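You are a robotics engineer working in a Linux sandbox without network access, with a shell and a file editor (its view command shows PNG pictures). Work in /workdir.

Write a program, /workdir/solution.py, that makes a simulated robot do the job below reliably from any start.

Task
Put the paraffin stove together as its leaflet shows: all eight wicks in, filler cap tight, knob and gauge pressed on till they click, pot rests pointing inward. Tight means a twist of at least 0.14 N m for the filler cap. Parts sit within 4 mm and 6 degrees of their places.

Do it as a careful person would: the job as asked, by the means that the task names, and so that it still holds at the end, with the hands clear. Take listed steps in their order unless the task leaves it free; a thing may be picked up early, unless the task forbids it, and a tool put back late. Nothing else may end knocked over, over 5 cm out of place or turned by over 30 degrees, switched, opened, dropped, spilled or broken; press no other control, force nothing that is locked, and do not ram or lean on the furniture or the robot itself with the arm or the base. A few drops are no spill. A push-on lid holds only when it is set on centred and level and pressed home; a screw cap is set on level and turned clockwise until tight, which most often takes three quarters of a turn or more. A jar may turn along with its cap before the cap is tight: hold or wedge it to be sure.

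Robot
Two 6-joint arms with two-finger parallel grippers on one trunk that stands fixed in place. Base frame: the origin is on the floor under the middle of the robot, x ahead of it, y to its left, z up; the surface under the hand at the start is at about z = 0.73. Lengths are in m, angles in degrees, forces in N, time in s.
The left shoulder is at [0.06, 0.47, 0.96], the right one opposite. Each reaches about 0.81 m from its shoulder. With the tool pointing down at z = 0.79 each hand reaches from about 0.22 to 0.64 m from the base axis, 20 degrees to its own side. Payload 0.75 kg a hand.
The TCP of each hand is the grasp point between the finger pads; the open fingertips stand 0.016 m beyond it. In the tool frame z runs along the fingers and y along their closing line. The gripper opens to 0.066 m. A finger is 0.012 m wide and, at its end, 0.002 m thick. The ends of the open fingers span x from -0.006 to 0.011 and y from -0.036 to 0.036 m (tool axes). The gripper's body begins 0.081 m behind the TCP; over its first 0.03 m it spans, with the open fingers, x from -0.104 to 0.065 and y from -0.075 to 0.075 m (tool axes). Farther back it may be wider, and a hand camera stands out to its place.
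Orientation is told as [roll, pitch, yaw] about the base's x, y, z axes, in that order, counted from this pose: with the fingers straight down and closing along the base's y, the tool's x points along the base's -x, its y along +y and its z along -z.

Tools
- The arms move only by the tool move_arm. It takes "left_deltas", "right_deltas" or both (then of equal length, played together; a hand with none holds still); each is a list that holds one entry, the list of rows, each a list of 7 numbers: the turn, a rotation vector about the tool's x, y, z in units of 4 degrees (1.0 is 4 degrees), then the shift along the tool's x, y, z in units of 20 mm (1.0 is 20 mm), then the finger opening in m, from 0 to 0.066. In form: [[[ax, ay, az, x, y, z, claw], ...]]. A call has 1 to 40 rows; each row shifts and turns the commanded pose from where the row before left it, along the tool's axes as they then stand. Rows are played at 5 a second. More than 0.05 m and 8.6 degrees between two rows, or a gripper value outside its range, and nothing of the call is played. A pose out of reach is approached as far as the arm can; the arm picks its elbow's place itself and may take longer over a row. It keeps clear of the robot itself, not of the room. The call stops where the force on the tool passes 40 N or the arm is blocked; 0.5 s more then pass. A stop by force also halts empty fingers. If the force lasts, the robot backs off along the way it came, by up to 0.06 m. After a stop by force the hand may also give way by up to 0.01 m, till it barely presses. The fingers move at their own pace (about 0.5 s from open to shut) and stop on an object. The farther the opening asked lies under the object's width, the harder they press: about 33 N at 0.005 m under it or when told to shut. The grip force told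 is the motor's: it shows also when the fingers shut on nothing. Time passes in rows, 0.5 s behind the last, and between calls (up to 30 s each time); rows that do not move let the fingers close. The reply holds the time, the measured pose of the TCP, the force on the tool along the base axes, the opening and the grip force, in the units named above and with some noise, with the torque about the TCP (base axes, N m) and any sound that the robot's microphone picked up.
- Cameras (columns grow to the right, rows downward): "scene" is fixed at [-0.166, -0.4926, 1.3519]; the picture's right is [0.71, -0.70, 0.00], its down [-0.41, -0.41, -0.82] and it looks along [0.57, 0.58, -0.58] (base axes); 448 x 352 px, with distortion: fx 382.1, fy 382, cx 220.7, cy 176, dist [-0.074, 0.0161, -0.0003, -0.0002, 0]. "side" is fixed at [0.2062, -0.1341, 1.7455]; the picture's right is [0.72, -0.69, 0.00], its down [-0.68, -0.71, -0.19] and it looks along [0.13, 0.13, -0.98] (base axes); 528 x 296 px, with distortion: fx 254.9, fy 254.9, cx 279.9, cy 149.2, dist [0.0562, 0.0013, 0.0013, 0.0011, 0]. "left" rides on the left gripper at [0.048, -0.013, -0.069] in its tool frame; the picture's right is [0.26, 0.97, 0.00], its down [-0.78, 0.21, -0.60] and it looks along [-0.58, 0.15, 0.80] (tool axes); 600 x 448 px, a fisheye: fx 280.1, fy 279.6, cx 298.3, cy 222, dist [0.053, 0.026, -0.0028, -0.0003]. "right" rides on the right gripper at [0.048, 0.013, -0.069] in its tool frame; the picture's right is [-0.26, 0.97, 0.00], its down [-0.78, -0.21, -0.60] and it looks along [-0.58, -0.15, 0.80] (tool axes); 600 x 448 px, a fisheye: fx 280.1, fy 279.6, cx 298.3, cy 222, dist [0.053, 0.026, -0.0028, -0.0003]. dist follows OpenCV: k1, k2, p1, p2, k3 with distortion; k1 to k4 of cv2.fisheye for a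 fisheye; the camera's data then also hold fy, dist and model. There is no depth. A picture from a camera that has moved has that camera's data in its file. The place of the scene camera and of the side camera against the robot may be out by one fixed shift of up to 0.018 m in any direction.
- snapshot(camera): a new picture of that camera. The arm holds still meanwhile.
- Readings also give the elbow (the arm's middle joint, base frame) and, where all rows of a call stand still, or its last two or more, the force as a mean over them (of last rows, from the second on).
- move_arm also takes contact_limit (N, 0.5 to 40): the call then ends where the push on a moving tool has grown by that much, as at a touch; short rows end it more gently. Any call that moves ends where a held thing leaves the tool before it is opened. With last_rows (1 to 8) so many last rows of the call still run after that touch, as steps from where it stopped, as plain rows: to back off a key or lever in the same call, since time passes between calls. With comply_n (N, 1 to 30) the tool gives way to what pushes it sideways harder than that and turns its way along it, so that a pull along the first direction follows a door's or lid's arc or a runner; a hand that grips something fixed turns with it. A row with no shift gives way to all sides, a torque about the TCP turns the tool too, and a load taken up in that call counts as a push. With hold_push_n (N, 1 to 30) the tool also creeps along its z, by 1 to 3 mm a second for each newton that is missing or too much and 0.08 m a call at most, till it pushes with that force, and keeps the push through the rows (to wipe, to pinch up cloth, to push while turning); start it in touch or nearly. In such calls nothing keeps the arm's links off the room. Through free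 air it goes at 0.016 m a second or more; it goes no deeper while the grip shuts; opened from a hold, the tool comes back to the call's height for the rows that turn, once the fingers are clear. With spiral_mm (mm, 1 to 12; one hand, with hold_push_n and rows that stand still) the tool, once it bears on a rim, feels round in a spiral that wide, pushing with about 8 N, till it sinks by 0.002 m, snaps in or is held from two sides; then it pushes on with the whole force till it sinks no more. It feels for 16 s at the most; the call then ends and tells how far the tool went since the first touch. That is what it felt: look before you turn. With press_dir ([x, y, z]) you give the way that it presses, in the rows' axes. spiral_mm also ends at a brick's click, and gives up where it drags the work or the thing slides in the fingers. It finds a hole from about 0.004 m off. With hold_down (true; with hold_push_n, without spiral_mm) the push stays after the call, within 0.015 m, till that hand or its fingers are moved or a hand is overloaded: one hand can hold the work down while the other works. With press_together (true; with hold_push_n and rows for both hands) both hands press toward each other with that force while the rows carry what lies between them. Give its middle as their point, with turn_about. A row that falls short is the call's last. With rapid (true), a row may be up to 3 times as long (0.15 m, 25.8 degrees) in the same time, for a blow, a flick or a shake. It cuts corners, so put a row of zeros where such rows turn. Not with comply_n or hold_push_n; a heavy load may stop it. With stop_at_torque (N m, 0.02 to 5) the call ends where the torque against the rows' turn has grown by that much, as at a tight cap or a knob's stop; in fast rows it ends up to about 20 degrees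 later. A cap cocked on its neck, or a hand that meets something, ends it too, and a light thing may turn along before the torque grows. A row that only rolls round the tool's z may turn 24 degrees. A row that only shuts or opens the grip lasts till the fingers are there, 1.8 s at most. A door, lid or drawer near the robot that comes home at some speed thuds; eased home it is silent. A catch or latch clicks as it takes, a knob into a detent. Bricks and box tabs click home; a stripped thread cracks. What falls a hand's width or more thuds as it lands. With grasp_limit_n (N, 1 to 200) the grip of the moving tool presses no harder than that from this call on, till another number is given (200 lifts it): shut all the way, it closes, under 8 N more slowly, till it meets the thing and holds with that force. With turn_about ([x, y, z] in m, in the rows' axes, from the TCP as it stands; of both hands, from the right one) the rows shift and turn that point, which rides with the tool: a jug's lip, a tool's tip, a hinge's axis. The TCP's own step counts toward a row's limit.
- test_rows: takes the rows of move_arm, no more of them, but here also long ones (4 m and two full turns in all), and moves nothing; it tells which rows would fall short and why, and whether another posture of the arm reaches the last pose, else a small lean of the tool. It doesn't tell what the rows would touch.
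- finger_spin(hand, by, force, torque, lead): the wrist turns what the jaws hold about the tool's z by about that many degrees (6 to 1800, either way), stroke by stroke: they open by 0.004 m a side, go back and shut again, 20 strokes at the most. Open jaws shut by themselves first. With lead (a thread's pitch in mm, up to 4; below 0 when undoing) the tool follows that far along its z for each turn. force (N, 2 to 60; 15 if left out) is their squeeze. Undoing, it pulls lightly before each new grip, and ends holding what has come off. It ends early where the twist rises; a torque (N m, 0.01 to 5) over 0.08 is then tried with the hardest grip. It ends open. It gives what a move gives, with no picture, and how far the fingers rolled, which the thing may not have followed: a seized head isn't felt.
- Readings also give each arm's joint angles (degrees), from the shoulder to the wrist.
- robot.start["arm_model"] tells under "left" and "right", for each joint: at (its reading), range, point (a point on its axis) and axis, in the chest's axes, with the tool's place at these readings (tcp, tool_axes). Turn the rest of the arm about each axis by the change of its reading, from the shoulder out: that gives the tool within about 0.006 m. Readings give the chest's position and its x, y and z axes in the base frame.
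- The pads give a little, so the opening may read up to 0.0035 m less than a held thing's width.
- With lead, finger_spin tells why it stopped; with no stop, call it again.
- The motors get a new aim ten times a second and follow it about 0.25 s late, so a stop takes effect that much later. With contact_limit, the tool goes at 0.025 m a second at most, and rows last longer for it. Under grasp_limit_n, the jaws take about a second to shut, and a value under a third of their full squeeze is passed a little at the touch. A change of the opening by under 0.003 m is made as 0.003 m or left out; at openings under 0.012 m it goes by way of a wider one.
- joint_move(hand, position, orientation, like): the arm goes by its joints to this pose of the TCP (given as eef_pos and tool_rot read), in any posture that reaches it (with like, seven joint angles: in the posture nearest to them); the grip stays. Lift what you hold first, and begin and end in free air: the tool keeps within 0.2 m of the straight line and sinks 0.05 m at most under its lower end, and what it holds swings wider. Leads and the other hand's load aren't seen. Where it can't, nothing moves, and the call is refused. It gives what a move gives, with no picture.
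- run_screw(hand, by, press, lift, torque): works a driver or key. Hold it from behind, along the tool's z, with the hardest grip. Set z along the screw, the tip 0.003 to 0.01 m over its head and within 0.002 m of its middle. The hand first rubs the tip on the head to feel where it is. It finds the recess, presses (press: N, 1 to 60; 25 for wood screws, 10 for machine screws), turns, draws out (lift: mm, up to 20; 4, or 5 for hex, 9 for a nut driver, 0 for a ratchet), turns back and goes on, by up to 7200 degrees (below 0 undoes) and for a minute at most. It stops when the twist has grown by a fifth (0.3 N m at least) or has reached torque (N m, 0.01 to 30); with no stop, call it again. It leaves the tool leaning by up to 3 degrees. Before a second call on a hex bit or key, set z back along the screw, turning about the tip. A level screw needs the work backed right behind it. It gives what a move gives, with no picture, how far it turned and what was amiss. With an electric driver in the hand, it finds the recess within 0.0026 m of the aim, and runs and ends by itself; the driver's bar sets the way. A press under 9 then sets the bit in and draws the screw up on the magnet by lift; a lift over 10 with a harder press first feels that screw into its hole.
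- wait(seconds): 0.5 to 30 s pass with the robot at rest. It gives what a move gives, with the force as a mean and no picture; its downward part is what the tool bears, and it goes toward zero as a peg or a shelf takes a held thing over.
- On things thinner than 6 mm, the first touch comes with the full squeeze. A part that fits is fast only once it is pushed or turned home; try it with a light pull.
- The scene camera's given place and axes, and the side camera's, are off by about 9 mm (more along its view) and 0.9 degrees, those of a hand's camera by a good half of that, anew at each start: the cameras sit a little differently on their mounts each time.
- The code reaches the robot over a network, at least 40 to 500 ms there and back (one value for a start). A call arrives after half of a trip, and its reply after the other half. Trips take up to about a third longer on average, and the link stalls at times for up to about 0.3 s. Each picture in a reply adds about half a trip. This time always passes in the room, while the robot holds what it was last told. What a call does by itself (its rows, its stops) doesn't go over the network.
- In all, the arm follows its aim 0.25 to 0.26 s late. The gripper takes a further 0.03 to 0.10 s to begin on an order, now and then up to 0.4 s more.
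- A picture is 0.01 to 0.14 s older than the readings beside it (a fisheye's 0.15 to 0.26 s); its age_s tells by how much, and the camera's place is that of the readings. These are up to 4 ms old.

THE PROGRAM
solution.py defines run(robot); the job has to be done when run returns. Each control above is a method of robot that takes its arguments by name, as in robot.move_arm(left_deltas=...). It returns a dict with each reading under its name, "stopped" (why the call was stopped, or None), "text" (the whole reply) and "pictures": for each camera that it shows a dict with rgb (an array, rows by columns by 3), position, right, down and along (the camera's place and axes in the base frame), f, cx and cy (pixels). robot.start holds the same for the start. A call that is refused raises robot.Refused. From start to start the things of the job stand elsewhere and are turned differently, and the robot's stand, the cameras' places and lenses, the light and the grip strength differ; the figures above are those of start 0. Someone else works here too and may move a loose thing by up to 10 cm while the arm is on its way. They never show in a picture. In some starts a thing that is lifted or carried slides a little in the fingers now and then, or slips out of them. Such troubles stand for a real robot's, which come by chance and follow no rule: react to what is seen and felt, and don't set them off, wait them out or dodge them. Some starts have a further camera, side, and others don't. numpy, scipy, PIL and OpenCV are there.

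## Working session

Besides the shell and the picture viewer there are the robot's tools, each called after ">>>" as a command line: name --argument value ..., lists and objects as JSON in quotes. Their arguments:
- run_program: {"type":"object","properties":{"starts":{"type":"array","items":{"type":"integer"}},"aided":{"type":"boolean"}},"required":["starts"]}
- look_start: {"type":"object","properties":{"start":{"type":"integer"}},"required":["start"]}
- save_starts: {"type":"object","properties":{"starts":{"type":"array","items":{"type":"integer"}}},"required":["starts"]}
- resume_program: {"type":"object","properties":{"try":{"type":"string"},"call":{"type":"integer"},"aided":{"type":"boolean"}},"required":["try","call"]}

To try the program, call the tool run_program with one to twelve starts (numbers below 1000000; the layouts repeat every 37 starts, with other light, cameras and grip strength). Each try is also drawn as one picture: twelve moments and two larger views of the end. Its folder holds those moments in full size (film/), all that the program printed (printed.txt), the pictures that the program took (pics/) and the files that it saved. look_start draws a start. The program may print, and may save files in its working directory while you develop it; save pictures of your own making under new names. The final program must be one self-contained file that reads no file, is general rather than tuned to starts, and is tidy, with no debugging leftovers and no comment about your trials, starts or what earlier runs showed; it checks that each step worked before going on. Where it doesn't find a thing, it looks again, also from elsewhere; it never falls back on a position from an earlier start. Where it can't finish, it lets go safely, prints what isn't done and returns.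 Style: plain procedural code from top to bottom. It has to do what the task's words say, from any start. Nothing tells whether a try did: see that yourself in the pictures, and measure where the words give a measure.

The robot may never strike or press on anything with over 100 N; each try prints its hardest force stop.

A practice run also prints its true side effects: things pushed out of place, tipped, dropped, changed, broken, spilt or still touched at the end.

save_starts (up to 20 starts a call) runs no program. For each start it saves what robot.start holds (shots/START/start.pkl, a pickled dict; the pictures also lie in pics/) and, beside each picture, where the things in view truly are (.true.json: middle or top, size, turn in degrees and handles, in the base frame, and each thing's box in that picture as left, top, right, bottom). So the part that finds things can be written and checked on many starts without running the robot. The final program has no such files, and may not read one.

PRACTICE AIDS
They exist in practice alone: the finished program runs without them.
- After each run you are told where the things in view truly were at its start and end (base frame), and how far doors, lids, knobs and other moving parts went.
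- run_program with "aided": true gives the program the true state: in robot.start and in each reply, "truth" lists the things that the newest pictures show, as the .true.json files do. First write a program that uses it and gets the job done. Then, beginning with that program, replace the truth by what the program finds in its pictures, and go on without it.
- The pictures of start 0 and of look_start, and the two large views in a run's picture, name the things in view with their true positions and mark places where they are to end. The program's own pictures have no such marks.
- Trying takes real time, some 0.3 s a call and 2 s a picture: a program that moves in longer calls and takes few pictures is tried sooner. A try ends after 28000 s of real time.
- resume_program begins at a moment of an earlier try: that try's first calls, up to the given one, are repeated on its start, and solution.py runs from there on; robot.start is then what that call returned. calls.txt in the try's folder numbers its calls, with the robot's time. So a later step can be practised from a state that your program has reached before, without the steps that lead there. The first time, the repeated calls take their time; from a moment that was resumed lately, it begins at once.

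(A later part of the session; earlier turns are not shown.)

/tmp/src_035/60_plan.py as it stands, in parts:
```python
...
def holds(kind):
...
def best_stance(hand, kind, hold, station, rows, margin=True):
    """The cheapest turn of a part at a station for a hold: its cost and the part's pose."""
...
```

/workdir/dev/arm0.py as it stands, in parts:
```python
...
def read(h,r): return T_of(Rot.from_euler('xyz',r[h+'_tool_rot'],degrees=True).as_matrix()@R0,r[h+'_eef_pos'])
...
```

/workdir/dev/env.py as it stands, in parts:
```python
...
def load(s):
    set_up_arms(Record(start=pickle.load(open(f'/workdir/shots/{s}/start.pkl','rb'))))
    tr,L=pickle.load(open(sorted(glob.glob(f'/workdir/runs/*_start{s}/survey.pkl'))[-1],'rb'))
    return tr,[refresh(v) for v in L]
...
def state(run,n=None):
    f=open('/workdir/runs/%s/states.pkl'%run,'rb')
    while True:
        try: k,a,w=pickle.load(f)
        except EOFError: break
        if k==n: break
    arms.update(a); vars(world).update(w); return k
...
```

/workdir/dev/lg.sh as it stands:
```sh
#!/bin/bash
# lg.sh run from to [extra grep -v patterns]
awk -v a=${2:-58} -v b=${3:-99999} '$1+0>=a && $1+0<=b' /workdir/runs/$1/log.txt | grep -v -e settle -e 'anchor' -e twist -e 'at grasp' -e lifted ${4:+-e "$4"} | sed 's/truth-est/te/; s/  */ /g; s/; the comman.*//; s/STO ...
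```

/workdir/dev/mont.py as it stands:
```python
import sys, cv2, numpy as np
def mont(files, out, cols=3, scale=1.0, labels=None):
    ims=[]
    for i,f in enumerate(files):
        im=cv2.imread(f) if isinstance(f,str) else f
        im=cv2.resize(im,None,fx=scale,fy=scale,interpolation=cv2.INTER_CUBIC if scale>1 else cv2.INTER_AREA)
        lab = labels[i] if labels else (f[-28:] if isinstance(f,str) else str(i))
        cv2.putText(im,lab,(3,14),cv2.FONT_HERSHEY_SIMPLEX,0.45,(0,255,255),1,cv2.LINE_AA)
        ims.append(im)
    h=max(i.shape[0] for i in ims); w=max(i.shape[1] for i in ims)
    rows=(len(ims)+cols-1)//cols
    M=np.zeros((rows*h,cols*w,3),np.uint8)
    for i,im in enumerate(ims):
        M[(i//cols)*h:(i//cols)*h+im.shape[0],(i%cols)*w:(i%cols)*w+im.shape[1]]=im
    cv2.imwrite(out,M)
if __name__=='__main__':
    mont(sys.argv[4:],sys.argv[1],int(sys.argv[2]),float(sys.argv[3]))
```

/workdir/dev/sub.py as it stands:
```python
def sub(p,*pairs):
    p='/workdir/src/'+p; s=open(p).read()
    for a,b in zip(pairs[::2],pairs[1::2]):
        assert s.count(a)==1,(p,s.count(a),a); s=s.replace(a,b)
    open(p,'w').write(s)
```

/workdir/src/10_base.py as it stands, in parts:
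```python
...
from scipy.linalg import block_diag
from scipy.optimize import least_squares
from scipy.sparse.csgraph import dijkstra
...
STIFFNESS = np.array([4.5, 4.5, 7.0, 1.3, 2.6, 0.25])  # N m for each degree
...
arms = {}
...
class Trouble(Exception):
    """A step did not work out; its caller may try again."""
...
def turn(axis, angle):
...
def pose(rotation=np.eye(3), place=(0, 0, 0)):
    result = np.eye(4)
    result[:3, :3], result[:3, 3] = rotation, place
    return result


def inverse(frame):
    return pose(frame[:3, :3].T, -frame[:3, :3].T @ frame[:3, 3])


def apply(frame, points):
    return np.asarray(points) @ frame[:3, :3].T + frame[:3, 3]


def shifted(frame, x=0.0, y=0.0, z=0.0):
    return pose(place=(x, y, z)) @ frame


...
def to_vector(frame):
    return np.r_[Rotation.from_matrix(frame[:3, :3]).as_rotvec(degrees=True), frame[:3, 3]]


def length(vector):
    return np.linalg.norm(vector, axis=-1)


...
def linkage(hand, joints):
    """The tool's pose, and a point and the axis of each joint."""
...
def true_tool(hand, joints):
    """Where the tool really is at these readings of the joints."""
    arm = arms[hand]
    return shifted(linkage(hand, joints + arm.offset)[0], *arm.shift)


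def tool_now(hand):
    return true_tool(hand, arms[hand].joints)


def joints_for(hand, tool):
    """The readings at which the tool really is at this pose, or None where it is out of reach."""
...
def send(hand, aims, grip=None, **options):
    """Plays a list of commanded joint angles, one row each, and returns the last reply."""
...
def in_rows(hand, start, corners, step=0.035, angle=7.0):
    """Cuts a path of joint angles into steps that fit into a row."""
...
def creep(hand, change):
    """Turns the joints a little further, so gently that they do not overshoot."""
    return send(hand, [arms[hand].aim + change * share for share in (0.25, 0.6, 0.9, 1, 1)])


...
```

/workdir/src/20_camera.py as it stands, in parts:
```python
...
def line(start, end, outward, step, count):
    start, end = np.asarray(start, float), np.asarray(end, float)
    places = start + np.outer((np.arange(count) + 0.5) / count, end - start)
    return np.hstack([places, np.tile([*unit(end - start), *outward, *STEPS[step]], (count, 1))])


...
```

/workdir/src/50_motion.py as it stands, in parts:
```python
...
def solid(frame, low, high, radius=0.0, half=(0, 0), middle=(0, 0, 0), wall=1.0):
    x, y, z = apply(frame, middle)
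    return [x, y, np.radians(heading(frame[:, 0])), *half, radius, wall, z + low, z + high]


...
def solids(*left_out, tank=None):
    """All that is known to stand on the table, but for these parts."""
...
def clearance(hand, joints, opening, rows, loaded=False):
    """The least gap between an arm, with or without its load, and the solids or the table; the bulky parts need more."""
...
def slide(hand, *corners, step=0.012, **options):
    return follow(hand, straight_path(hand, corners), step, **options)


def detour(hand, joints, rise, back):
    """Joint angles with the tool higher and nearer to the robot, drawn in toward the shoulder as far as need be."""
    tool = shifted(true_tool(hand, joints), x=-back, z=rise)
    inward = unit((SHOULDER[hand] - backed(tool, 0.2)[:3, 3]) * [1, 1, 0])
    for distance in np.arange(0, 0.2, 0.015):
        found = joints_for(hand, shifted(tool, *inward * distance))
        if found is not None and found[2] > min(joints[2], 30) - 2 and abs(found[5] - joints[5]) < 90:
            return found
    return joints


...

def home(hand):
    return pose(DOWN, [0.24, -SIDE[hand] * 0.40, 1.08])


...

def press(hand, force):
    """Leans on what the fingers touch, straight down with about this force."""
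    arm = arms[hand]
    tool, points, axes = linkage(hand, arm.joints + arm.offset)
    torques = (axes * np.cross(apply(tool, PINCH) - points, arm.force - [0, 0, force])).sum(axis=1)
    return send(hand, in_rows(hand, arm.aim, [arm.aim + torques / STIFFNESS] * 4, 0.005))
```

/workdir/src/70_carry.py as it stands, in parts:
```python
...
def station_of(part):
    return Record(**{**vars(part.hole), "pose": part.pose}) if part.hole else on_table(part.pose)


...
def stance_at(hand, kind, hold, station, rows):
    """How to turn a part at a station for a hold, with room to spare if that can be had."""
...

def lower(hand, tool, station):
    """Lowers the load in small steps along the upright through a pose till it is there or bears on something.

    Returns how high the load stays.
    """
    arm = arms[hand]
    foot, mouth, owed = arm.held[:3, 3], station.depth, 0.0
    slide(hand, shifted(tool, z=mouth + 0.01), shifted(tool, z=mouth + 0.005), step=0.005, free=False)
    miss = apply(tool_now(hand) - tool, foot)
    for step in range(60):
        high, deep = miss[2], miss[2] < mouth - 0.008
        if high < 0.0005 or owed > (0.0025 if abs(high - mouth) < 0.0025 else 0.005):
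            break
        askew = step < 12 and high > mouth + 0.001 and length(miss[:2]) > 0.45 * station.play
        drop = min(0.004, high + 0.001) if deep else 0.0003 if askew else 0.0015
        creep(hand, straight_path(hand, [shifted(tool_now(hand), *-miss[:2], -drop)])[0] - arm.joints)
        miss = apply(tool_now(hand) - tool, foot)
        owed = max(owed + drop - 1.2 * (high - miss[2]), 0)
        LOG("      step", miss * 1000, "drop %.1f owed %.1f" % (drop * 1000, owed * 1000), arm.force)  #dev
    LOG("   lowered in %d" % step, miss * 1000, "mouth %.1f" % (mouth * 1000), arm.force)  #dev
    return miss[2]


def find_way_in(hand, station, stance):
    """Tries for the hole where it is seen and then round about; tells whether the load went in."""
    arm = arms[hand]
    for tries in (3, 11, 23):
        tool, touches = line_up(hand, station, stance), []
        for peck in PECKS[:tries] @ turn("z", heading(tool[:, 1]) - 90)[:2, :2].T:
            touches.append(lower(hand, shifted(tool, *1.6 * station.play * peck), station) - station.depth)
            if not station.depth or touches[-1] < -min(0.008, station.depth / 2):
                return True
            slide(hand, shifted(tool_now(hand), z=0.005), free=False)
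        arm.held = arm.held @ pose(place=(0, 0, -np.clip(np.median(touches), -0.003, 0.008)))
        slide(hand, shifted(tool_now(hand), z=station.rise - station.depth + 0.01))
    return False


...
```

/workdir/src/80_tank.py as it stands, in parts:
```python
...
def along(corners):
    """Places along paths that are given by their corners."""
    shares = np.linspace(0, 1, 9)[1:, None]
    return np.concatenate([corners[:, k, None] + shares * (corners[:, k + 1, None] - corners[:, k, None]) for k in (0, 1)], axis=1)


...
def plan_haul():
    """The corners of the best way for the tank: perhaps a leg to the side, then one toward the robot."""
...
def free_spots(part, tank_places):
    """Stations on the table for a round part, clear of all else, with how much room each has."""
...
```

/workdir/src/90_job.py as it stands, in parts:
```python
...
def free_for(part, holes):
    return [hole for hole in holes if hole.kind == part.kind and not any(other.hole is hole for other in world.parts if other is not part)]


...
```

```bash
cd /workdir; cat > /tmp/st.py <<'E'
exec(open('/workdir/dev/env.py').read())
run,hand,a0,a1=sys.argv[1],sys.argv[2],int(sys.argv[3]),int(sys.argv[4])
f=open('/workdir/runs/%s/states.pkl'%run,'rb'); prev=None
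fm=lambda v:' '.join('%5.2f'%x for x in v)
while True:
    try: k,a,w=pickle.load(f)
    except EOFError: break
    arm=a[hand]
    if a0<=k<=a1 and prev is not None: print(k,'daim',fm((arm.aim-prev.aim)[:5]),'| dq',fm((arm.joints-prev.joints)[:5]),'| lead',fm((arm.aim-arm.joints)[:5]))
    prev=arm
E
python3 /tmp/st.py 038_start14 left 321 340; python3 /tmp/st.py 038_start14 left 208 218;  python3 /tmp/st.py 038_start14 left 240 252
```

```text
321 daim -0.44  2.41  2.14 -1.23 -3.40 | dq -0.47  2.32  1.41 -0.86 -3.26 | lead -0.00 -0.28  0.14 -0.73  0.26
322 daim -0.06 -0.10  0.20 -0.06 -0.12 | dq -0.13  0.00  0.30 -0.01 -0.04 | lead  0.06 -0.38  0.04 -0.78  0.19
323 daim  0.08  0.25 -0.27 -0.01  0.06 | dq -0.05  0.04  0.01  0.13 -0.02 | lead  0.20 -0.17 -0.24 -0.92  0.26
324 daim  0.09  0.29 -0.33 -0.00  0.08 | dq  0.07  0.31 -0.08 -0.16  0.06 | lead  0.22 -0.19 -0.48 -0.76  0.27
325 daim  0.08  0.30 -0.34  0.01  0.08 | dq -0.03  0.21 -0.02 -0.04 -0.04 | lead  0.33 -0.10 -0.81 -0.72  0.39
326 daim  0.12  0.46 -0.29 -0.16 -0.09 | dq  0.07  0.42 -0.24 -0.17 -0.08 | lead  0.38 -0.07 -0.85 -0.71  0.38
327 daim  0.06  0.23  0.03 -0.21 -0.19 | dq  0.07  0.32 -0.15 -0.36 -0.06 | lead  0.37 -0.16 -0.67 -0.57  0.25
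328 daim  0.10  0.07  0.26 -0.28 -0.23 | dq  0.09  0.08 -0.03 -0.25  0.00 | lead  0.38 -0.17 -0.39 -0.60  0.03
329 daim  0.09  0.01  0.34 -0.29 -0.25 | dq  0.03  0.00  0.18 -0.47 -0.40 | lead  0.44 -0.16 -0.23 -0.42  0.17
330 daim  0.09 -0.12  0.53 -0.35 -0.30 | dq  0.10  0.09  0.26 -0.39 -0.34 | lead  0.44 -0.37  0.04 -0.39  0.22
331 daim -0.01 -0.09  0.49 -0.32 -0.33 | dq -0.02  0.01  0.41 -0.28 -0.41 | lead  0.44 -0.48  0.12 -0.42  0.29
332 daim -0.03  0.10  0.22 -0.25 -0.27 | dq  0.02  0.00  0.15 -0.25 -0.20 | lead  0.39 -0.39  0.19 -0.43  0.22
333 daim -0.03  0.11  0.21 -0.25 -0.27 | dq  0.02  0.03  0.24 -0.32 -0.30 | lead  0.35 -0.31  0.16 -0.36  0.24
334 daim -0.05  0.14  0.16 -0.24 -0.27 | dq -0.04  0.11  0.11 -0.13 -0.24 | lead  0.34 -0.27  0.21 -0.47  0.22
335 daim -0.03  0.46  0.31 -0.66 -0.64 | dq -0.00  0.35  0.25 -0.44 -0.54 | lead  0.32 -0.17  0.27 -0.68  0.12
336 daim -0.07  0.48  0.28 -0.66 -0.65 | dq -0.01  0.49  0.17 -0.53 -0.55 | lead  0.26 -0.18  0.38 -0.82  0.02
337 daim -0.07  0.45  0.33 -0.70 -0.66 | dq -0.07  0.46  0.44 -0.67 -0.86 | lead  0.26 -0.18  0.26 -0.84  0.22
338 daim -0.09  0.54  0.21 -0.69 -0.63 | dq -0.04  0.64  0.19 -0.71 -0.68 | lead  0.21 -0.28  0.29 -0.82  0.27
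339 daim -0.08  0.50  0.26 -0.75 -0.64 | dq -0.08  0.43  0.35 -0.68 -0.66 | lead  0.22 -0.21  0.20 -0.89  0.29
340 daim -0.04  0.59  0.13 -0.75 -0.58 | dq -0.01  0.59  0.12 -0.51 -0.53 | lead  0.19 -0.21  0.21 -1.13  0.24
208 daim  0.42 -0.44  1.86 -0.83 -2.62 | dq  0.23 -0.38  1.73 -0.87 -2.55 | lead  0.12 -0.33 -0.22  0.04  0.02
209 daim  0.01  0.11  0.12 -0.01 -0.22 | dq  0.01  0.04  0.04 -0.00 -0.18 | lead  0.11 -0.26 -0.14  0.04 -0.02
210 daim -0.00 -0.06  0.18 -0.00 -0.12 | dq -0.01  0.06  0.03  0.00  0.01 | lead  0.12 -0.38  0.01  0.03 -0.15
211 daim  0.00  0.12  0.09 -0.00 -0.21 | dq  0.00 -0.02  0.29  0.02 -0.37 | lead  0.12 -0.24 -0.18  0.01  0.00
212 daim -0.01  0.18 -0.02  0.00 -0.16 | dq  0.04  0.12  0.07 -0.01 -0.19 | lead  0.07 -0.18 -0.27  0.02  0.03
213 daim -0.05  0.19 -0.03  0.01 -0.15 | dq -0.01  0.10  0.02  0.00 -0.12 | lead  0.02 -0.10 -0.33  0.03  0.00
214 daim -0.04  0.18 -0.01  0.01 -0.16 | dq  0.00  0.32 -0.10  0.00 -0.02 | lead -0.02 -0.24 -0.24  0.04 -0.14
215 daim -0.04  0.22 -0.10  0.01 -0.12 | dq  0.01  0.13 -0.06 -0.12 -0.07 | lead -0.07 -0.15 -0.28  0.17 -0.19
216 daim -0.01  0.17 -0.01 -0.00 -0.17 | dq -0.03  0.41  0.02  0.01 -0.33 | lead -0.04 -0.39 -0.31  0.16 -0.02
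217 daim  0.02  0.19 -0.03 -0.01 -0.15 | dq -0.00  0.14 -0.01 -0.00 -0.13 | lead -0.02 -0.35 -0.34  0.15 -0.04
218 daim  0.02  0.40  0.09 -0.01 -0.49 | dq -0.01  0.34 -0.06  0.00 -0.38 | lead  0.02 -0.28 -0.19  0.14 -0.15
240 daim -0.76  0.69  0.03  1.44 -0.67 | dq -0.62  0.63 -0.07  1.22 -0.22 | lead -0.27 -0.36  0.31  0.25 -0.44
241 daim  0.01  0.12 -0.12  0.00  0.01 | dq -0.02  0.15  0.12 -0.00 -0.16 | lead -0.25 -0.39  0.07  0.25 -0.27
242 daim  0.02  0.20 -0.28  0.00  0.07 | dq -0.01  0.32 -0.10 -0.00  0.08 | lead -0.22 -0.50 -0.11  0.26 -0.27
243 daim  0.03  0.27 -0.40  0.00  0.13 | dq  0.02  0.13 -0.05  0.01 -0.08 | lead -0.21 -0.36 -0.46  0.26 -0.06
244 daim  0.01  0.23 -0.33  0.00  0.10 | dq  0.03  0.16 -0.35  0.01  0.09 | lead -0.23 -0.29 -0.44  0.26 -0.05
245 daim -0.02 -0.02  0.11 -0.00 -0.09 | dq -0.01  0.07 -0.04 -0.00 -0.03 | lead -0.23 -0.37 -0.29  0.26 -0.11
246 daim -0.00 -0.05  0.16  0.00 -0.11 | dq -0.01  0.05 -0.06  0.02  0.01 | lead -0.22 -0.47 -0.07  0.24 -0.23
247 daim -0.00 -0.09  0.23  0.00 -0.14 | dq -0.06  0.02 -0.01  0.10 -0.01 | lead -0.17 -0.58  0.17  0.14 -0.37
248 daim  0.00 -0.10  0.24  0.00 -0.15 | dq -0.06  0.05  0.12 -0.01 -0.27 | lead -0.10 -0.73  0.29  0.15 -0.25
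249 daim  0.06 -0.10  0.25  0.02 -0.15 | dq -0.01  0.02  0.05 -0.00  0.02 | lead -0.03 -0.85  0.49  0.17 -0.42
250 daim  0.07  0.13  0.15  0.02 -0.28 | dq  0.03 -0.07  0.31 -0.10 -0.34 | lead  0.01 -0.65  0.34  0.29 -0.37
251 daim  0.10  0.23 -0.03  0.02 -0.20 | dq -0.01  0.04  0.02  0.12 -0.16 | lead  0.12 -0.45  0.28  0.19 -0.42
252 daim  0.06  0.19  0.05  0.02 -0.24 | dq  0.05  0.10  0.13  0.02 -0.23 | lead  0.13 -0.37  0.21  0.19 -0.43
```

```bash
cd /workdir; python3 - <<'E'
import sys; sys.path.insert(0,'/workdir/dev')
from sub import sub
s=open('/workdir/src/70_carry.py').read()
i,j=s.index('def lower(hand'),s.index('def find_way_in')
s=s[:i]+'''def lower(hand, tool, station):
    """Lowers the load in small steps along the upright through a pose till it is there or bears on something.

    No joint turns back meanwhile, so that their friction stays the same. Returns how high the load stays.
    """
    arm = arms[hand]
    foot, mouth = arm.held[:3, 3], station.depth
    slide(hand, shifted(tool, z=mouth + 0.012), shifted(tool, z=mouth + 0.006), step=0.005, free=False)
    miss, forces = apply(tool_now(hand) - tool, foot), [arm.force[2]]
    for step in range(50):
        high, deep = miss[2], miss[2] < mouth - 0.008 or not mouth
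        askew = step < 10 and high > mouth + 0.001 and length(miss[:2]) > 0.5 * station.play
        drop = min(0.004, high) if deep else 0.0005 if askew else 0.0015
        weights = 1 / np.array([0.001 if deep else 0.0003] * 2 + [0.001, 0.6, 0.6, 2])
        moves = joint_moves(hand, foot)
        way = np.sign(np.linalg.solve(moves, [0, 0, -1, 0, 0, 0]))
        wanted = np.r_[-miss[:2], -drop, to_vector(tool @ inverse(tool_now(hand)))[:3]]
        creep(hand, way * nnls(weights[:, None] * moves * way, weights * wanted)[0])
        miss = apply(tool_now(hand) - tool, foot)
        LOG("      step", miss * 1000, "drop %.1f" % (drop * 1000), wanted[3:], arm.force)  #dev
        if miss[2] < 0.001 or (high - miss[2] < drop / 2 and arm.force[2] > np.median(forces[:6]) + 4.5):
            break
        forces.append(arm.force[2])
    LOG("   lowered in %d" % step, miss * 1000, "mouth %.1f" % (mouth * 1000), arm.force)  #dev
    return miss[2]


'''+s[j:]
open('/workdir/src/70_carry.py','w').write(s)
s=open('/workdir/src/50_motion.py').read()
i=s.index('def press(hand')
s=s[:i]+'''def joint_moves(hand, point):
    """How far a point of the tool shifts and how the tool turns, in a column for one degree of each joint."""
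    tool, points, axes = linkage(hand, arms[hand].joints + arms[hand].offset)
    return np.c_[np.radians(np.cross(axes, apply(tool, point) - points)), axes].T


def press(hand, force):
    """Leans on what the fingers touch, straight down with about this force."""
    arm = arms[hand]
    torques = np.degrees((arm.force - [0, 0, force]) @ joint_moves(hand, PINCH)[:3])
    return send(hand, in_rows(hand, arm.aim, [arm.aim + torques / STIFFNESS] * 4, 0.005))
'''
open('/workdir/src/50_motion.py','w').write(s)
sub('10_base.py','import least_squares','import least_squares, nnls')
E
```

```text
(no output)
```

>>> resume_program --try "035_start14" --call 198 --aided true

```text
start 14: the program ran to its end; ended at 759 s after 186 calls; force stops 0; side effects: none; picture: runs/039_start14/film.png
truly, at the start (base frame, m): stove tank middle [0.533, 0.116, 0.78], turned -100.0 degrees; stove wick middle [0.328, -0.021, 0.767], turned 3.0 degrees; stove wick middle [0.363, -0.019, 0.767], turned 3.0 degrees; stove wick middle [0.33, -0.057, 0.767], turned 3.0 degrees; stove wick middle [0.365, -0.055, 0.767], turned 3.0 degrees; stove wick middle [0.332, -0.093, 0.767], turned 3.0 degrees; stove wick middle [0.367, -0.091, 0.767], turned 3.0 degrees; stove wick middle [0.334, -0.129, 0.767], turned 3.0 degrees; stove wick middle [0.369, -0.127, 0.767], turned 3.0 degrees; inner sleeve middle [0.309, 0.346, 0.767], turned 98.0 degrees; outer sleeve middle [0.437, 0.334, 0.764], turned 83.0 degrees; heat shield middle [0.579, 0.327, 0.774], turned 11.0 degrees; flame spreader middle [0.317, 0.156, 0.743], turned -76.0 degrees; pot rest middle [0.456, -0.087, 0.819], turned -96.0 degrees; pot rest middle [0.498, -0.091, 0.819], turned -96.0 degrees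; pot rest middle [0.54, -0.096, 0.819], turned -96.0 degrees
truly, at the end (base frame, m): stove tank middle [0.348, 0.13, 0.78], turned -93.0 degrees; stove wick middle [0.328, -0.021, 0.767], turned 3.0 degrees; stove wick middle [0.364, -0.019, 0.767], turned 3.0 degrees; stove wick middle [0.33, -0.057, 0.767], turned 3.0 degrees; stove wick middle [0.366, -0.055, 0.767], turned 3.0 degrees; stove wick middle [0.362, 0.161, 0.817], turned 42.0 degrees; stove wick middle [0.368, -0.091, 0.767], turned 3.0 degrees; stove wick middle [0.336, 0.162, 0.817], turned 72.0 degrees; stove wick middle [0.317, 0.144, 0.817], turned 57.0 degrees; inner sleeve middle [0.309, 0.346, 0.767], turned 98.0 degrees; outer sleeve middle [0.375, 0.288, 0.764], turned 83.0 degrees; heat shield middle [0.579, 0.327, 0.774], turned 11.0 degrees; flame spreader middle [0.363, 0.434, 0.743], turned -31.0 degrees; pot rest middle [0.456, -0.087, 0.819], turned -96.0 degrees; pot rest middle [0.498, -0.091, 0.819], turned -96.0 degrees; pot rest middle [0.54, -0.096, 0.819], turned -96.0 degrees
calls 384 clock 759.0 cpu 7
```

```bash
cd /workdir; dev/lg.sh 039_start14 | cut -c1-110 | awk '/step/{ if ($5+0<36 && $5+0>14) next} {print}' | grep -v -e tank -e width | head -120
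```

```text
 198 hop gauge left cost 4.3 [0. 0. 0.011] lean 10 from [ 0.272 -0.084] to [0.414 0.055] goal [0.414 0.055]
 200 part gauge 1.00/46 [ 0. 0. 0. -0.925 -0.591 -0.042] 
 207 load gauge 0.74/25 [-0.3 0.5 -0.1 -0.1 -0.3 -1.1] 
 213 step [-0.8 0.5 13.8] drop 0.5 [-0.085 -0.063 -0.459] [-3. 3.9 1.5]
 214 step [ 0.5 -0.4 12.6] drop 0.5 [-0.088 -0.062 -0.358] [ 0.8 -0.2 1.3]
 215 step [-0. 0.1 11.7] drop 1.5 [ 0.229 0.337 -0.361] [-3.9 4.4 0.8]
 216 step [-0.3 0.4 9.8] drop 1.5 [ 0.078 0.205 -0.362] [-2. 3.2 0.6]
 217 step [-0.4 0.3 8.9] drop 1.5 [-0.073 0.074 -0.362] [-5. 4.7 1.8]
 218 step [-0.2 -0.1 8.4] drop 1.5 [-0.147 0.008 -0.363] [-3.8 3.1 2.6]
 219 step [ 0.7 -0.7 5.8] drop 1.5 [-0.147 0.007 -0.363] [-0.4 1. 1.4]
 220 step [ 0.4 -0.7 4. ] drop 1.5 [ 0.167 0.406 -0.263] [-3.3 3.7 0.9]
 221 step [ 0.5 -0.5 3.7] drop 1.5 [ 0.169 0.404 -0.259] [-0.4 1.3 1.4]
 222 step [ 0.6 -0.3 1.3] drop 3.7 [ 0.107 0.331 -0.658] [ 0.5 -0.3 1.1]
 223 step [0.217 0.048 0.271] drop 1.3 [ 0.107 0.33 -0.654] [-4.1 4. 2.9]
 223 lowered in 14 [0.217 0.048 0.271] mouth 12.0 [-4.1 4. 2.9]
 224 press 8 [ 1.8 -2.4 11.1] [67.8 68.2 56.2]
 225 press 14 [ 2.8 -2.2 12.8] [67.9 68.2 56.2]
 226 press 20 [ 0.1 -0.7 19.4] [68.1 68.3 56.1]
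 227 press 25 [ 0.7 -0.9 23.5] [68.1 68.4 56.1]
 228 !! heard: snap
 228 press 30 [ 2.4 -1.3 26.9] [68.2 68.6 55.4]
 233 seat gauge 0.89/41 [-0.8 1.7 -0. -0.3 -0.1 -0.6] 
 233 hop knob left cost 4.8 [0. 0. 0.011] lean 10 from [0.28 0.462] to [0.286 0.199] goal [0.286 0.199]
 235 part knob 1.00/36 [-0. -0. -0. -0.486 -0.314 -0.019] 
 242 load knob 0.72/18 [ 1.5 0.4 -0. -0.2 0.3 0. ] 
 245 step [ 0.8 -0.4 16.4] drop 0.5 [-0.298 -0.098 0.248] [ 1.8 -0.6 2.2]
 246 step [ 0.9 -0.5 16. ] drop 0.5 [ 0.348 0.067 -0.103] [ 0.5 -1.3 1.3]
 251 step [-0.6 0.3 13.8] drop 0.5 [ 0.504 -0.287 0.326] [-0.1 -0.2 1.8]
 252 step [-0.7 0.5 12.5] drop 0.5 [ 0.443 -0.214 0.346] [-0.3 0.9 2.3]
 253 step [-0.4 0.1 11.9] drop 1.5 [ 0.367 -0.28 0.347] [-0.2 1.4 1.7]
 254 step [-0. 0.6 9.3] drop 1.5 [ 0.368 -0.28 0.348] [-1.6 2. 0.9]
 255 step [0.3 0. 8.3] drop 1.5 [ 0.291 -0.345 0.351] [-1.4 2.1 1.9]
 256 step [ 0.6 -0.1 7.2] drop 1.5 [ 0.369 -0.282 0.354] [-2.3 1.8 2.6]
 257 step [ 0.2 -0. 5.1] drop 1.5 [ 0.369 -0.283 0.356] [-1.5 2.4 2.5]
 258 step [0.1 0.3 4.1] drop 1.5 [ 0.5 -0.433 0.02 ] [-0.5 2.1 1.1]
 259 step [0.4 0.1 2.7] drop 1.5 [ 0.424 -0.499 0.02 ] [-1. 2.5 2.1]
 260 step [ 0.6 -0.1 1.4] drop 2.7 [ 0.425 -0.5 0.022] [-1.1 4. 7.5]
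 260 lowered in 16 [ 0.6 -0.1 1.4] mouth 12.0 [-1.1 4. 7.5]
 261 press 8 [-0.4 0.3 9.9] [-68.1 -67.4 57.2]
 262 press 14 [-0.2 0.2 16.7] [-68.3 -67.3 56.9]
 263 !! heard: snap
 263 press 20 [ 0.4 -1.2 15.1] [-68.5 -67.8 56.1]
 268 seat knob 0.72/26 [-0.5 -2.6 -0. 1. -0.2 0.4] 
 268 hop wick left cost 5.6 [0. 0. 0.054] lean 30 from [ 0.333 -0.133] to [0.339 0.159] goal [0.339 0.159]
 270 part wick 0.83/24 [-0.7 0.2 -0. -1. 1.5 -0. ] te [2.2 2. 0. ] tilt 0
 281 load wick 0.73/24 [-0.131 -0.462 -0.068 0.506 -0.432 0.007] te [-1.2 3.6 -1.5] tilt 1
 283 step [-0. 0.4 49.8] drop 0.5 [-0.13 0.016 0.469] [ 0.6 -1.1 2.4]
 284 step [-0.2 0.7 49.4] drop 0.5 [ 0.072 0.167 -0.127] [-0.1 -0.8 2.7]
 285 step [-0.7 1.5 47.2] drop 0.5 [ 0.063 0.071 -0.127] [-1.5 1.9 0.5]
 286 step [ 0.9 -0.3 46.5] drop 0.5 [-0.213 -0.11 -0.171] [ 0.5 -0.4 1.2]
 287 step [ 0.2 -1.8 46.1] drop 0.5 [-0.007 0.256 0.133] [-0.1 -1. 2.9]
 288 step [-0.4 -1.1 44.9] drop 0.5 [0.333 0.132 0.328] [-1.2 0.7 1. ]
 289 step [ 0.5 0.5 43.8] drop 1.5 [ 0.23 -0.059 0.279] [-1. 2.1 2.3]
 290 step [ 0.4 0.3 43.3] drop 1.5 [ 0.055 -0.048 0.184] [-1.5 0.4 2.7]
 291 step [ 0.2 0.1 42.1] drop 1.5 [-0.021 0.047 0.139] [ 0. -1.9 2.3]
 292 step [-0.2 0.4 39.7] drop 1.5 [-0.016 0.032 -0.058] [ 1.5 -0.4 2.7]
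 293 step [-0.5 0.5 38.6] drop 1.5 [0.078 0.109 0.399] [-0.7 0.3 2.3]
 294 step [-0.8 0.5 36.3] drop 1.5 [-0.006 0.105 0.253] [-2. -1.1 1.9]
 296 step [ 0.5 -1.3 31.6] drop 4.0 [-0.204 -0.186 0.361] [-1.6 0.9 2. ]
 297 step [ 1.3 -0.8 27.7] drop 4.0 [ 0.425 -0.173 -0.09 ] [-0.1 -1.4 2.4]
 298 step [ 0.2 0.3 23.8] drop 4.0 [0.381 0.275 0.08 ] [-0.7 1.1 2.2]
 301 step [-0.1 -0.2 11.6] drop 4.0 [-0.093 -0.338 0.154] [-1.4 -1.1 2.5]
 302 step [-0.1 -0.4 7.9] drop 4.0 [ 0.131 0.067 -0.133] [-1.5 0. 3.5]
 303 step [ 0.1 -0.1 3.7] drop 4.0 [ 0.134 0.037 -0.125] [-1.1 -1.2 2.5]
 304 step [ 0.3 -0.2 1.5] drop 3.7 [-0.293 0.146 0.238] [-5.9 1.9 10.6]
 305 step [ 0.3 -0.5 1.4] drop 1.5 [-0.014 0.286 0.293] [-6.5 2.4 15.2]
 305 lowered in 22 [ 0.3 -0.5 1.4] mouth 44.0 [-6.5 2.4 15.2]
 308 seat wick 0.82/14 [ 0.431 -0.071 -0. 0.059 0.142 -0.73 ] te [-2.7 3.2 0.7] tilt 0
 308 hop wick left cost 5.9 [0. 0. 0.054] lean 30 from [ 0.368 -0.129] to [0.319 0.142] goal [0.319 0.142]
 310 part wick 0.97/28 [-0.177 -0.025 -0. -0.187 -0.043 0. ] te [ 1.5 2.2 -0. ] tilt 0
 321 load wick 0.88/30 [ 0.8 -1.3 0. 1.2 0.3 -0.1] te [-1.7 3.2 -1. ] tilt 0
 323 step [ 0. 0.3 49.5] drop 0.5 [-0.133 0.008 0.413] [0.7 0.2 2.5]
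 324 step [ 0.1 0.4 48.1] drop 1.5 [ 0.058 0.065 -0.184] [ 0. -0.7 2. ]
 325 step [ 0.2 0.8 47.3] drop 0.5 [ 0.058 0.058 -0.081] [-0.2 -0.3 1.6]
 326 step [-0.3 1.2 46.5] drop 0.5 [-0.026 0.054 -0.327] [-1.1 1.7 1.2]
 327 step [-0.1 0.1 45.2] drop 0.5 [-0.12 -0.039 -0.275] [-1.1 1.2 1.6]
 328 step [ 0.3 -0.8 44.8] drop 1.5 [-0.035 -0.046 -0.024] [0.5 1.4 2.2]
 329 step [ 0.3 -1.1 43.8] drop 1.5 [0.059 0.043 0.127] [-0.3 0.2 2.7]
 330 step [ 0.3 -1. 42.9] drop 1.5 [0.059 0.039 0.229] [ 0.5 -0.5 1.7]
 331 step [-0.2 0. 40.9] drop 1.5 [0.146 0.027 0.28 ] [1. 1.3 1.3]
 332 step [-0.1 1. 39.3] drop 1.5 [ 0.056 -0.081 0.035] [0.1 0.4 0.9]
 333 step [-0.3 0.5 37.8] drop 1.5 [-0.122 -0.179 -0.259] [ 0.6 -1.5 2.7]
 335 step [ 0.6 -0. 32. ] drop 4.0 [-0.118 -0.097 0.252] [-0.1 0.5 2. ]
 336 step [ 0.5 -0.3 28.8] drop 4.0 [ 0.071 -0.048 -0.042] [0.2 0. 2.2]
 337 step [ 0.7 0.1 24.5] drop 4.0 [ 0.081 0.022 -0.033] [ 0.9 -0.8 3.3]
 340 step [-0.2 -0.5 11.3] drop 4.0 [-0.258 -0.055 -0.098] [-1.1 1.5 2.8]
 341 step [-0.2 -0.6 8.1] drop 4.0 [ 0.087 -0.206 -0.096] [-0.4 0.4 2.7]
 342 step [-0.5 0. 2.7] drop 4.0 [0.195 0.043 0.164] [-0.6 1.3 1.4]
 343 step [-0.3 0.2 1.3] drop 2.7 [-0.074 -0.066 0.327] [-0.4 -0.2 1.8]
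 344 step [-0.014 -0.031 0.763] drop 1.3 [ 0.025 -0.003 -0.121] [-2.3 1.5 5.2]
 344 lowered in 21 [-0.014 -0.031 0.763] mouth 44.0 [-2.3 1.5 5.2]
 347 seat wick 1.00/17 [ 0.032 -0.196 -0. 0.202 -0.444 -0.347] te [-2.5 3.2 0.3] tilt 0
 347 hop wick left cost 4.8 [0. 0. 0.054] lean 20 from [ 0.33 -0.095] to [0.365 0.157] goal [0.365 0.157]
 349 part wick 0.93/27 [-0.247 0.128 -0. 0.456 -0.799 0.004] te [ 1.7 2.9 -0. ] tilt 0
 360 load wick 0.90/28 [ 0.638 -0.478 -0.248 0.479 0.057 -0.016] te [-2.1 4. -1.2] tilt 0
 362 step [ 0.5 1.3 48.5] drop 0.5 [-0.133 -0.007 0.185] [-0.4 0. 1.2]
 363 step [ 0.5 1. 47.4] drop 0.5 [ 0.3 0. -1.5] [-0.3 1.6 1. ]
 364 step [-0.1 0.6 46.5] drop 0.5 [ 0.3 0. -1.3] [-0.3 0.7 1.3]
 365 step [ 0.7 -0.7 45.1] drop 0.5 [ 0.3 0. -1.2] [-0.9 1.7 1.8]
 366 step [ 0.1 0.2 43.9] drop 0.5 [ 0.325 0.53 -0.609] [1.2 0.4 1.6]
 367 step [-0.9 -0.7 43.4] drop 1.5 [ 0.206 0.461 -0.637] [-0.2 0. 1.9]
 368 step [-0.9 0.3 41.1] drop 1.5 [ 0.244 0.548 -0.532] [-0.5 1.7 0.2]
 369 step [-0.8 0.4 39.6] drop 1.5 [ 0.003 0.414 -0.592] [-1. 0.9 1.9]
 370 step [-0.9 0.3 37.8] drop 1.5 [-0.119 0.349 -0.522] [-2.3 1.8 1. ]
 371 step [ 0.3 -0.4 37. ] drop 1.5 [-0.24 0.282 -0.45 ] [-1.2 0.3 2. ]
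 372 step [ 0.4 -0.5 35.9] drop 1.5 [ 0.02 0.392 -0.978] [-2.5 1.4 4. ]
 373 step [ 0.4 -0.8 32.4] drop 4.0 [ 0.019 0.392 -0.876] [-1.2 1. 3.1]
 375 step [ 0.6 -0.9 24.5] drop 4.0 [-0.489 0.021 -0.887] [ 0.3 -0.1 1.6]
 378 step [ 0. -0.8 12.9] drop 4.0 [-0.099 0.173 -0.759] [ 0.4 -0.8 3.1]
 379 step [-0.2 0.3 8.5] drop 4.0 [-0.092 0.16 -0.749] [-0.3 -0.8 2.2]
 380 step [-0.1 0.1 4.3] drop 4.0 [-0.087 0.148 -0.637] [-0.7 -0.8 2.2]
 381 step [-0.238 0.495 0.982] drop 4.0 [ 0.01 0.106 -0.596] [-0.8 -0.4 6.1]
 381 lowered in 19 [-0.238 0.495 0.982] mouth 44.0 [-0.8 -0.4 6.1]
 384 seat wick 0.76/13 [ 0.377 0.035 -0. -0.073 0.395 -0.964] te [-3. 3.7 1. ] tilt 0
```

```bash
cd /workdir; python3 - <<'E'
import sys; sys.path.insert(0,'/workdir/dev')
from sub import sub
s=open('/workdir/src/50_motion.py').read()
i,j=s.index('def detour(hand'),s.index('def home(hand')
s=s[:i]+'''def waypoints(hand, joints):
    """Joint angles with the tool turned as it is at these, but higher or to the side."""
    tool = true_tool(hand, joints)
    asides = [[0, 0]] + [distance * turn("z", bearing)[:2, 0] for distance in (0.05, 0.12, 0.2) for bearing in range(0, 360, 45)]
    tools = [shifted(tool, *aside, rise) for aside in asides for rise in (0, 0.04, 0.09, 0.15, 0.22)][1:]
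    found = [joints_for(hand, tool) for tool in tools if tool[2, 3] < 1.16 and 0.19 < tool[0, 3] and abs(tool[1, 3]) < 0.5]
    return [other for other in found if other is not None and other[2] > min(joints[2], 30) - 2 and abs(other[5] - joints[5]) < 90]


def route(hand, goal, opening):
    """The shortest way to these joint angles, by way of others, that keeps clear of everything."""
    nodes = [arms[hand].joints, goal]
    rows = np.concatenate([solids(), [solid(tool_now(HANDS[hand == "left"]), 0, 0.4, 0.09)]])
    at_ends = np.minimum([clearance(hand, joints, opening, rows, True) for joints in nodes], 0.01) - 0.002
    ends = np.array([true_tool(hand, joints)[:3, 3] for joints in nodes])

    def lack_at(joints):
        wanted = min(0.025, *(at_ends + 0.2 * length(true_tool(hand, joints)[:3, 3] - ends)))
        return max(wanted - clearance(hand, joints, opening, rows, True), 0)

    def toll(start, end):
        lack = 0
        for joints in in_rows(hand, start, [end], 0.015):
            lack = max(lack, lack_at(joints))
            if lack > 0.012:
                return np.inf
        return 40 * lack

    if toll(*nodes) == 0:
        return [goal]
    nodes = np.array(nodes + [joints for end in nodes for joints in waypoints(hand, end) if lack_at(joints) == 0])
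    places = np.array([np.r_[true_tool(hand, joints)[:3, 3] * [1, 1, 0.6], joints / 1000] for joints in nodes])
    costs, tried = length(places[:, None] - places) + 0.03, set()
    for _ in range(2000):
        totals, onward = dijkstra(costs, indices=1, return_predecessors=True)
        if totals[0] == np.inf:
            break
        path = [0]
        while path[-1] != 1:
            path.append(onward[path[-1]])
        untried = [(a, b) for a, b in zip(path, path[1:]) if (a, b) not in tried]
        if not untried:
            LOG("   route", len(path) - 1, "legs", len(tried), "tried", "cost %.2f" % totals[0])  #dev
            return list(np.repeat(nodes[path[1:]], 2, axis=0))[:-1]
        for a, b in untried:
            tried.add((a, b))
            costs[a, b] = costs[b, a] = costs[a, b] + toll(nodes[a], nodes[b])
    raise Trouble("there is no clear way for the %s arm" % hand)


'''+s[j:]
open('/workdir/src/50_motion.py','w').write(s)
E
cat > /tmp/rt.py <<'E'
exec(open('/workdir/dev/env.py').read())
import re
def LOG(*a): print(*a,end=' ')
# replay: routes between consecutive view poses of a run
for run,lo,hi in (('035_start22',400,600),('035_start23',500,560)):
    fs=sorted(glob.glob('/workdir/runs/%s/views/*.pkl'%run)); prev=None
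    for f in fs:
        n=int(f[-8:-4])
        if not lo<n<hi: continue
        v,a,w=pickle.load(open(f,'rb')); arms.update(a); vars(world).update(w); hand=v['hand']
        if prev and prev[0]==hand and length(prev[1]-v['joints'])>15:
            arms[hand].joints=prev[1]; t0=time.time(); print(n,hand,bool(arms[hand].load),end=' ')
            if arms[hand].load: arms[hand].joints=joints_for(hand,shifted(true_tool(hand,prev[1])@pose(place=(0,0,0.045)),z=0.075))
            try: route(hand,v['joints'],v['width'])
            except Trouble as e: print(e,end='')
            print('%.1fs'%(time.time()-t0))
        prev=hand,v['joints']
E
python3 /tmp/rt.py 2>&1 | tail -40; tail -22 runs/035_start22/log.txt | cut -c1-160 | head -14
```

```text
419 left True    route 2 legs 5 tried cost 0.25 0.1s
441 right True    route 2 legs 7 tried cost 0.24 0.1s
463 left True    route 2 legs 17 tried cost 0.35 0.2s
470 left False    route 2 legs 3 tried cost 0.30 0.1s
477 left True    route 2 legs 13 tried cost 0.35 0.2s
485 left False    route 2 legs 3 tried cost 0.47 0.1s
492 left True    route 2 legs 17 tried cost 0.40 0.2s
500 left False    route 2 legs 27 tried cost 0.38 0.1s
507 left True    route 2 legs 29 tried cost 0.33 0.2s
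523 right True    route 2 legs 37 tried cost 0.42 0.3s
532 right False 0.0s
542 left True    route 3 legs 67 tried cost 0.32 0.3s
564 right True    route 2 legs 11 tried cost 0.28 0.1s
513 right True    route 2 legs 7 tried cost 0.31 0.1s
534 right False 0.0s
                                                              ~~~~^^^^^^^
  File "<string>", line 2, in main
  File "/workdir/src/90_job.py", line 227, in assemble
    persist(mount, part)
    ~~~~~~~^^^^^^^^^^^^^
  File "/workdir/src/90_job.py", line 186, in persist
    clear_hand(hand)
    ~~~~~~~~~~^^^^^^
  File "/workdir/src/90_job.py", line 138, in clear_hand
    put(hand, part.hole if part.hole and not part.hole.on_tank else on_table(spot_for(part)))
                                                                             ~~~~~~~~^^^^^^
  File "/workdir/src/90_job.py", line 148, in spot_for
    return upright(part.pose) if part.hole is None else relay_spots(part)[0].pose
                                                        ~~~~~~~~~~~^^^^^^
```

```bash
cd /workdir; cat > /tmp/rt.py <<'E'
exec(open('/workdir/dev/env.py').read())
def LOG(*a): print(*a,end=' ')
for run,n in (('035_start22',582),('035_start23',541)):
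    state(run,n); hand=[h for h in HANDS if arms[h].load][0]; arm=arms[hand]
    for st in free_for(arm.load,world.seats):
        try: stance=stance_at(hand,'pot rest',Record(tool=inverse(arm.held),opening=arm.hold.opening),st,solids())
        except Trouble as e: print(e); continue
        t0=time.time()
        try: r=route(hand,joints_for(hand,shifted(stance@inverse(arm.held),z=st.rise+0.03)),arm.width); print([true_tool(hand,j)[:3,3] for j in [arm.joints]+r[::2]])
        except Trouble as e: print(e,end='')
        print('%.1fs'%(time.time()-t0))
E
python3 /tmp/rt.py; python3 - <<'E'
exec(open('/workdir/dev/env.py').read())
import os
for s in range(24):
    a,w=pickle.load(open(f'/workdir/dev/worlds/{s}.pkl','rb'))
    for h in w['holes']:
        rack=RACKS[h.kind]; h.tilt=rack.tilt; h.play=0.0008; h.pose=w['racks'][h.kind]@pose(place=h.place)
    pickle.dump((a,w),open(f'/workdir/dev/worlds/{s}.pkl','wb'))
E
dev/lg.sh 035_start13 57 400 | grep -e hop -e haul -e TROUBLE -e pull | head -20; python3 dev/t2.py 13 9; cat dev/lay.py | head -20
```

```text
   route 2 legs 7 tried cost 0.26 [array([0.37, 0.04, 0.98]), array([0.47, 0.11, 1.  ]), array([0.43, 0.14, 1.  ])]
0.1s
   route 2 legs 7 tried cost 0.25 [array([0.37, 0.04, 0.98]), array([0.27, 0.05, 1.  ]), array([0.27, 0.1 , 1.  ])]
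0.1s
[array([0.37, 0.04, 0.98]), array([0.37, 0.04, 1.  ])]
0.0s
   route 3 legs 50 tried cost 0.31 [array([ 0.37, -0.02,  0.98]), array([ 0.32, -0.02,  0.98]), array([0.25, 0.02, 1.  ]), array([0.29, 0.06, 1.  ])]
0.2s
[array([ 0.37, -0.02,  0.98]), array([ 0.37, -0.02,  1.  ])]
0.0s
   route 3 legs 149 tried cost 0.46 [array([ 0.37, -0.02,  0.98]), array([ 0.42, -0.02,  0.98]), array([0.51, 0.12, 1.02]), array([0.45, 0.06, 1.  ])]
0.5s
   route 3 legs 185 tried cost 0.52 [array([ 0.37, -0.02,  0.98]), array([ 0.25, -0.02,  1.02]), array([0.32, 0.14, 1.04]), array([0.37, 0.14, 1.  ])]
0.9s
 57 haul [0.507 0.041 0.507 0.041 0.39 0.017]
 57 hop cap left cost 4.1 [0. 0. 0.009] lean 0 from [0.325 0.097] to [0.379 0.362] goal [0.379 0.362]
 73 haul [0.507 0.041 0.507 0.041 0.39 0.017]
 73 hop knob left cost 4.4 [0. 0. 0.011] lean 10 from [ 0.369 -0.035] to [0.479 0.352] goal [0.479 0.352]
 87 haul [0.507 0.041 0.507 0.041 0.39 0.017]
 87 TROUBLE there is no room to set the gauge aside
 117 haul [0.507 0.041 0.507 0.041 0.389 0.017]
 117 TROUBLE there is no room to set the gauge aside
 161 haul [0.507 0.041 0.507 0.041 0.39 0.017]
 161 TROUBLE there is no room to set the gauge aside
13 [0.51 0.04] ca:l4/0 kn:l4/10 !!! there is no room to set the gauge aside -> [0.51 0.04] (2s)
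9 [ 0.59 -0.1 ] ca:r6/29 !!! no hand can take the gauge to its place -> [ 0.59 -0.1 ] (3s)
import json,numpy as np,glob
LAY={}
for s in range(37):
    best=[]
    for f in glob.glob(f'/workdir/shots/{s}/pics/*.true.json'):
        t=json.load(open(f))['things']
        if len(t)>len(best): best=t
    g=lambda n:[t for t in best if t['name']==n]
    R=g('pot rest'); a=np.radians(R[0]['yaw']+180); b=np.array([np.cos(a),np.sin(a)]); P=[np.array(r['centre'][:2])-0.0225*b for r in R]; P.append(2*P[2]-P[1])
    LAY[s]=dict(tank=np.array(g('stove tank')[0]['centre'][:2]),yaw=g('stove tank')[0]['yaw'],rests=np.array(P),bar=np.degrees(a),wicks=np.array([w['centre'][:2] for w in g('stove wick')]),
      **{k:np.array(g(n)[0]['centre'][:2]) for k,n in (('inner','inner sleeve'),('outer','outer sleeve'),('shield','heat shield'),('spreader','flame spreader'))})
if __name__=='__main__':
  L=np.array([.06,.47]); Rr=np.array([.06,-.47]); n=lambda p,s:np.linalg.norm(p-s,axis=-1)
  for s,l in LAY.items():
    p=l['rests'][3]; b=np.array([np.cos(np.radians(l['bar'])),np.sin(np.radians(l['bar']))]); c=np.array([b[1],-b[0]])
    print(s,'tank',l['tank'],'%4d'%l['yaw'],'rest4',p.round(2),'bar %3d'%l['bar'],'dR %.2f..%.2f dL %.2f'%(n(l['rests'][0],Rr),n(p,Rr),n(p,L)),'S60 %.2f F60 %.2f'%(n(p+0.04*b-0.173*b,Rr),n(p-0.173*c,Rr)),'| wick dR %.2f dL %.2f'%(n(l['wicks'],Rr).max(),n(l['wicks'],L).max()),'| shield %.2f'%n(l['shield'],L),'others %.2f'%max(n(l[k],L) for k in ('inner','outer','spreader')))
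```

```bash
cd /workdir; cat > dev/top.py <<'E'
def top(extra=(),size=520):
    S=size/1.0; im=np.full((int(0.62*S),size,3),255,np.uint8); P=lambda x,y:(int((0.62-y)*S),int((0.78-x)*S))
    for x,y,r in world.spots: cv2.circle(im,P(x,y),1,(0,200,0) if r>0.03 else (200,200,255),-1)
    for hand in HANDS: cv2.circle(im,P(*SHOULDER[hand][:2]),int(0.58*S),(255,150,0),1)
    for x,y,yaw,hx,hy,r,wall,lo,hi in solids()[1:]:
        pts=[np.array([x,y])+turn('z',np.degrees(yaw))[:2,:2]@(np.array([np.sign(np.cos(a))*hx,np.sign(np.sin(a))*hy])+r*np.array([np.cos(a),np.sin(a)])) for a in np.radians(np.arange(1,361,11))]
        cv2.polylines(im,[np.array([P(*p) for p in pts])],True,(0,0,0),1)
    for p in world.parts:
        if p.hole is None: cv2.putText(im,p.kind[:2],P(*p.pose[:2,3]),0,0.45,(0,0,255),1)
    cv2.line(im,P(world.back,0.6),P(world.back,-0.4),(0,0,255),1)
    for e in extra: cv2.circle(im,P(*e[:2]),3,(255,0,255),-1)
    return im
E
cat > /tmp/tp.py <<'E'
exec(open('/workdir/dev/env.py').read()); exec(open('/workdir/dev/top.py').read())
state('035_start13',87); c=plan_haul(); im=[top(c)]
g=[p for p in world.parts if p.kind=='gauge'][0]; sp,room=free_spots(g,along(c[None])[0]); print(g.pose[:2,3],len(sp),[ (h,[round(best_stance(h,'gauge',hold,station_of(g),solids(g))[0],1) for hold in holds('gauge')]) for h in HANDS])
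a,w=pickle.load(open(f'/workdir/dev/worlds/9.pkl','rb')); arms.update(a); vars(world).update(w); im.append(top(plan_haul())); print(world.low,world.high)
cv2.imwrite('/workdir/v/m.jpg',np.hstack(im))
E
python3 /tmp/tp.py
```

```text
[0.64 0.06] 481 [('left', [inf, inf, inf, inf, inf, inf, inf, inf]), ('right', [inf, inf, inf, inf, inf, inf, inf, inf])]
[ 0.3  -0.33] [0.7 0.2]
```

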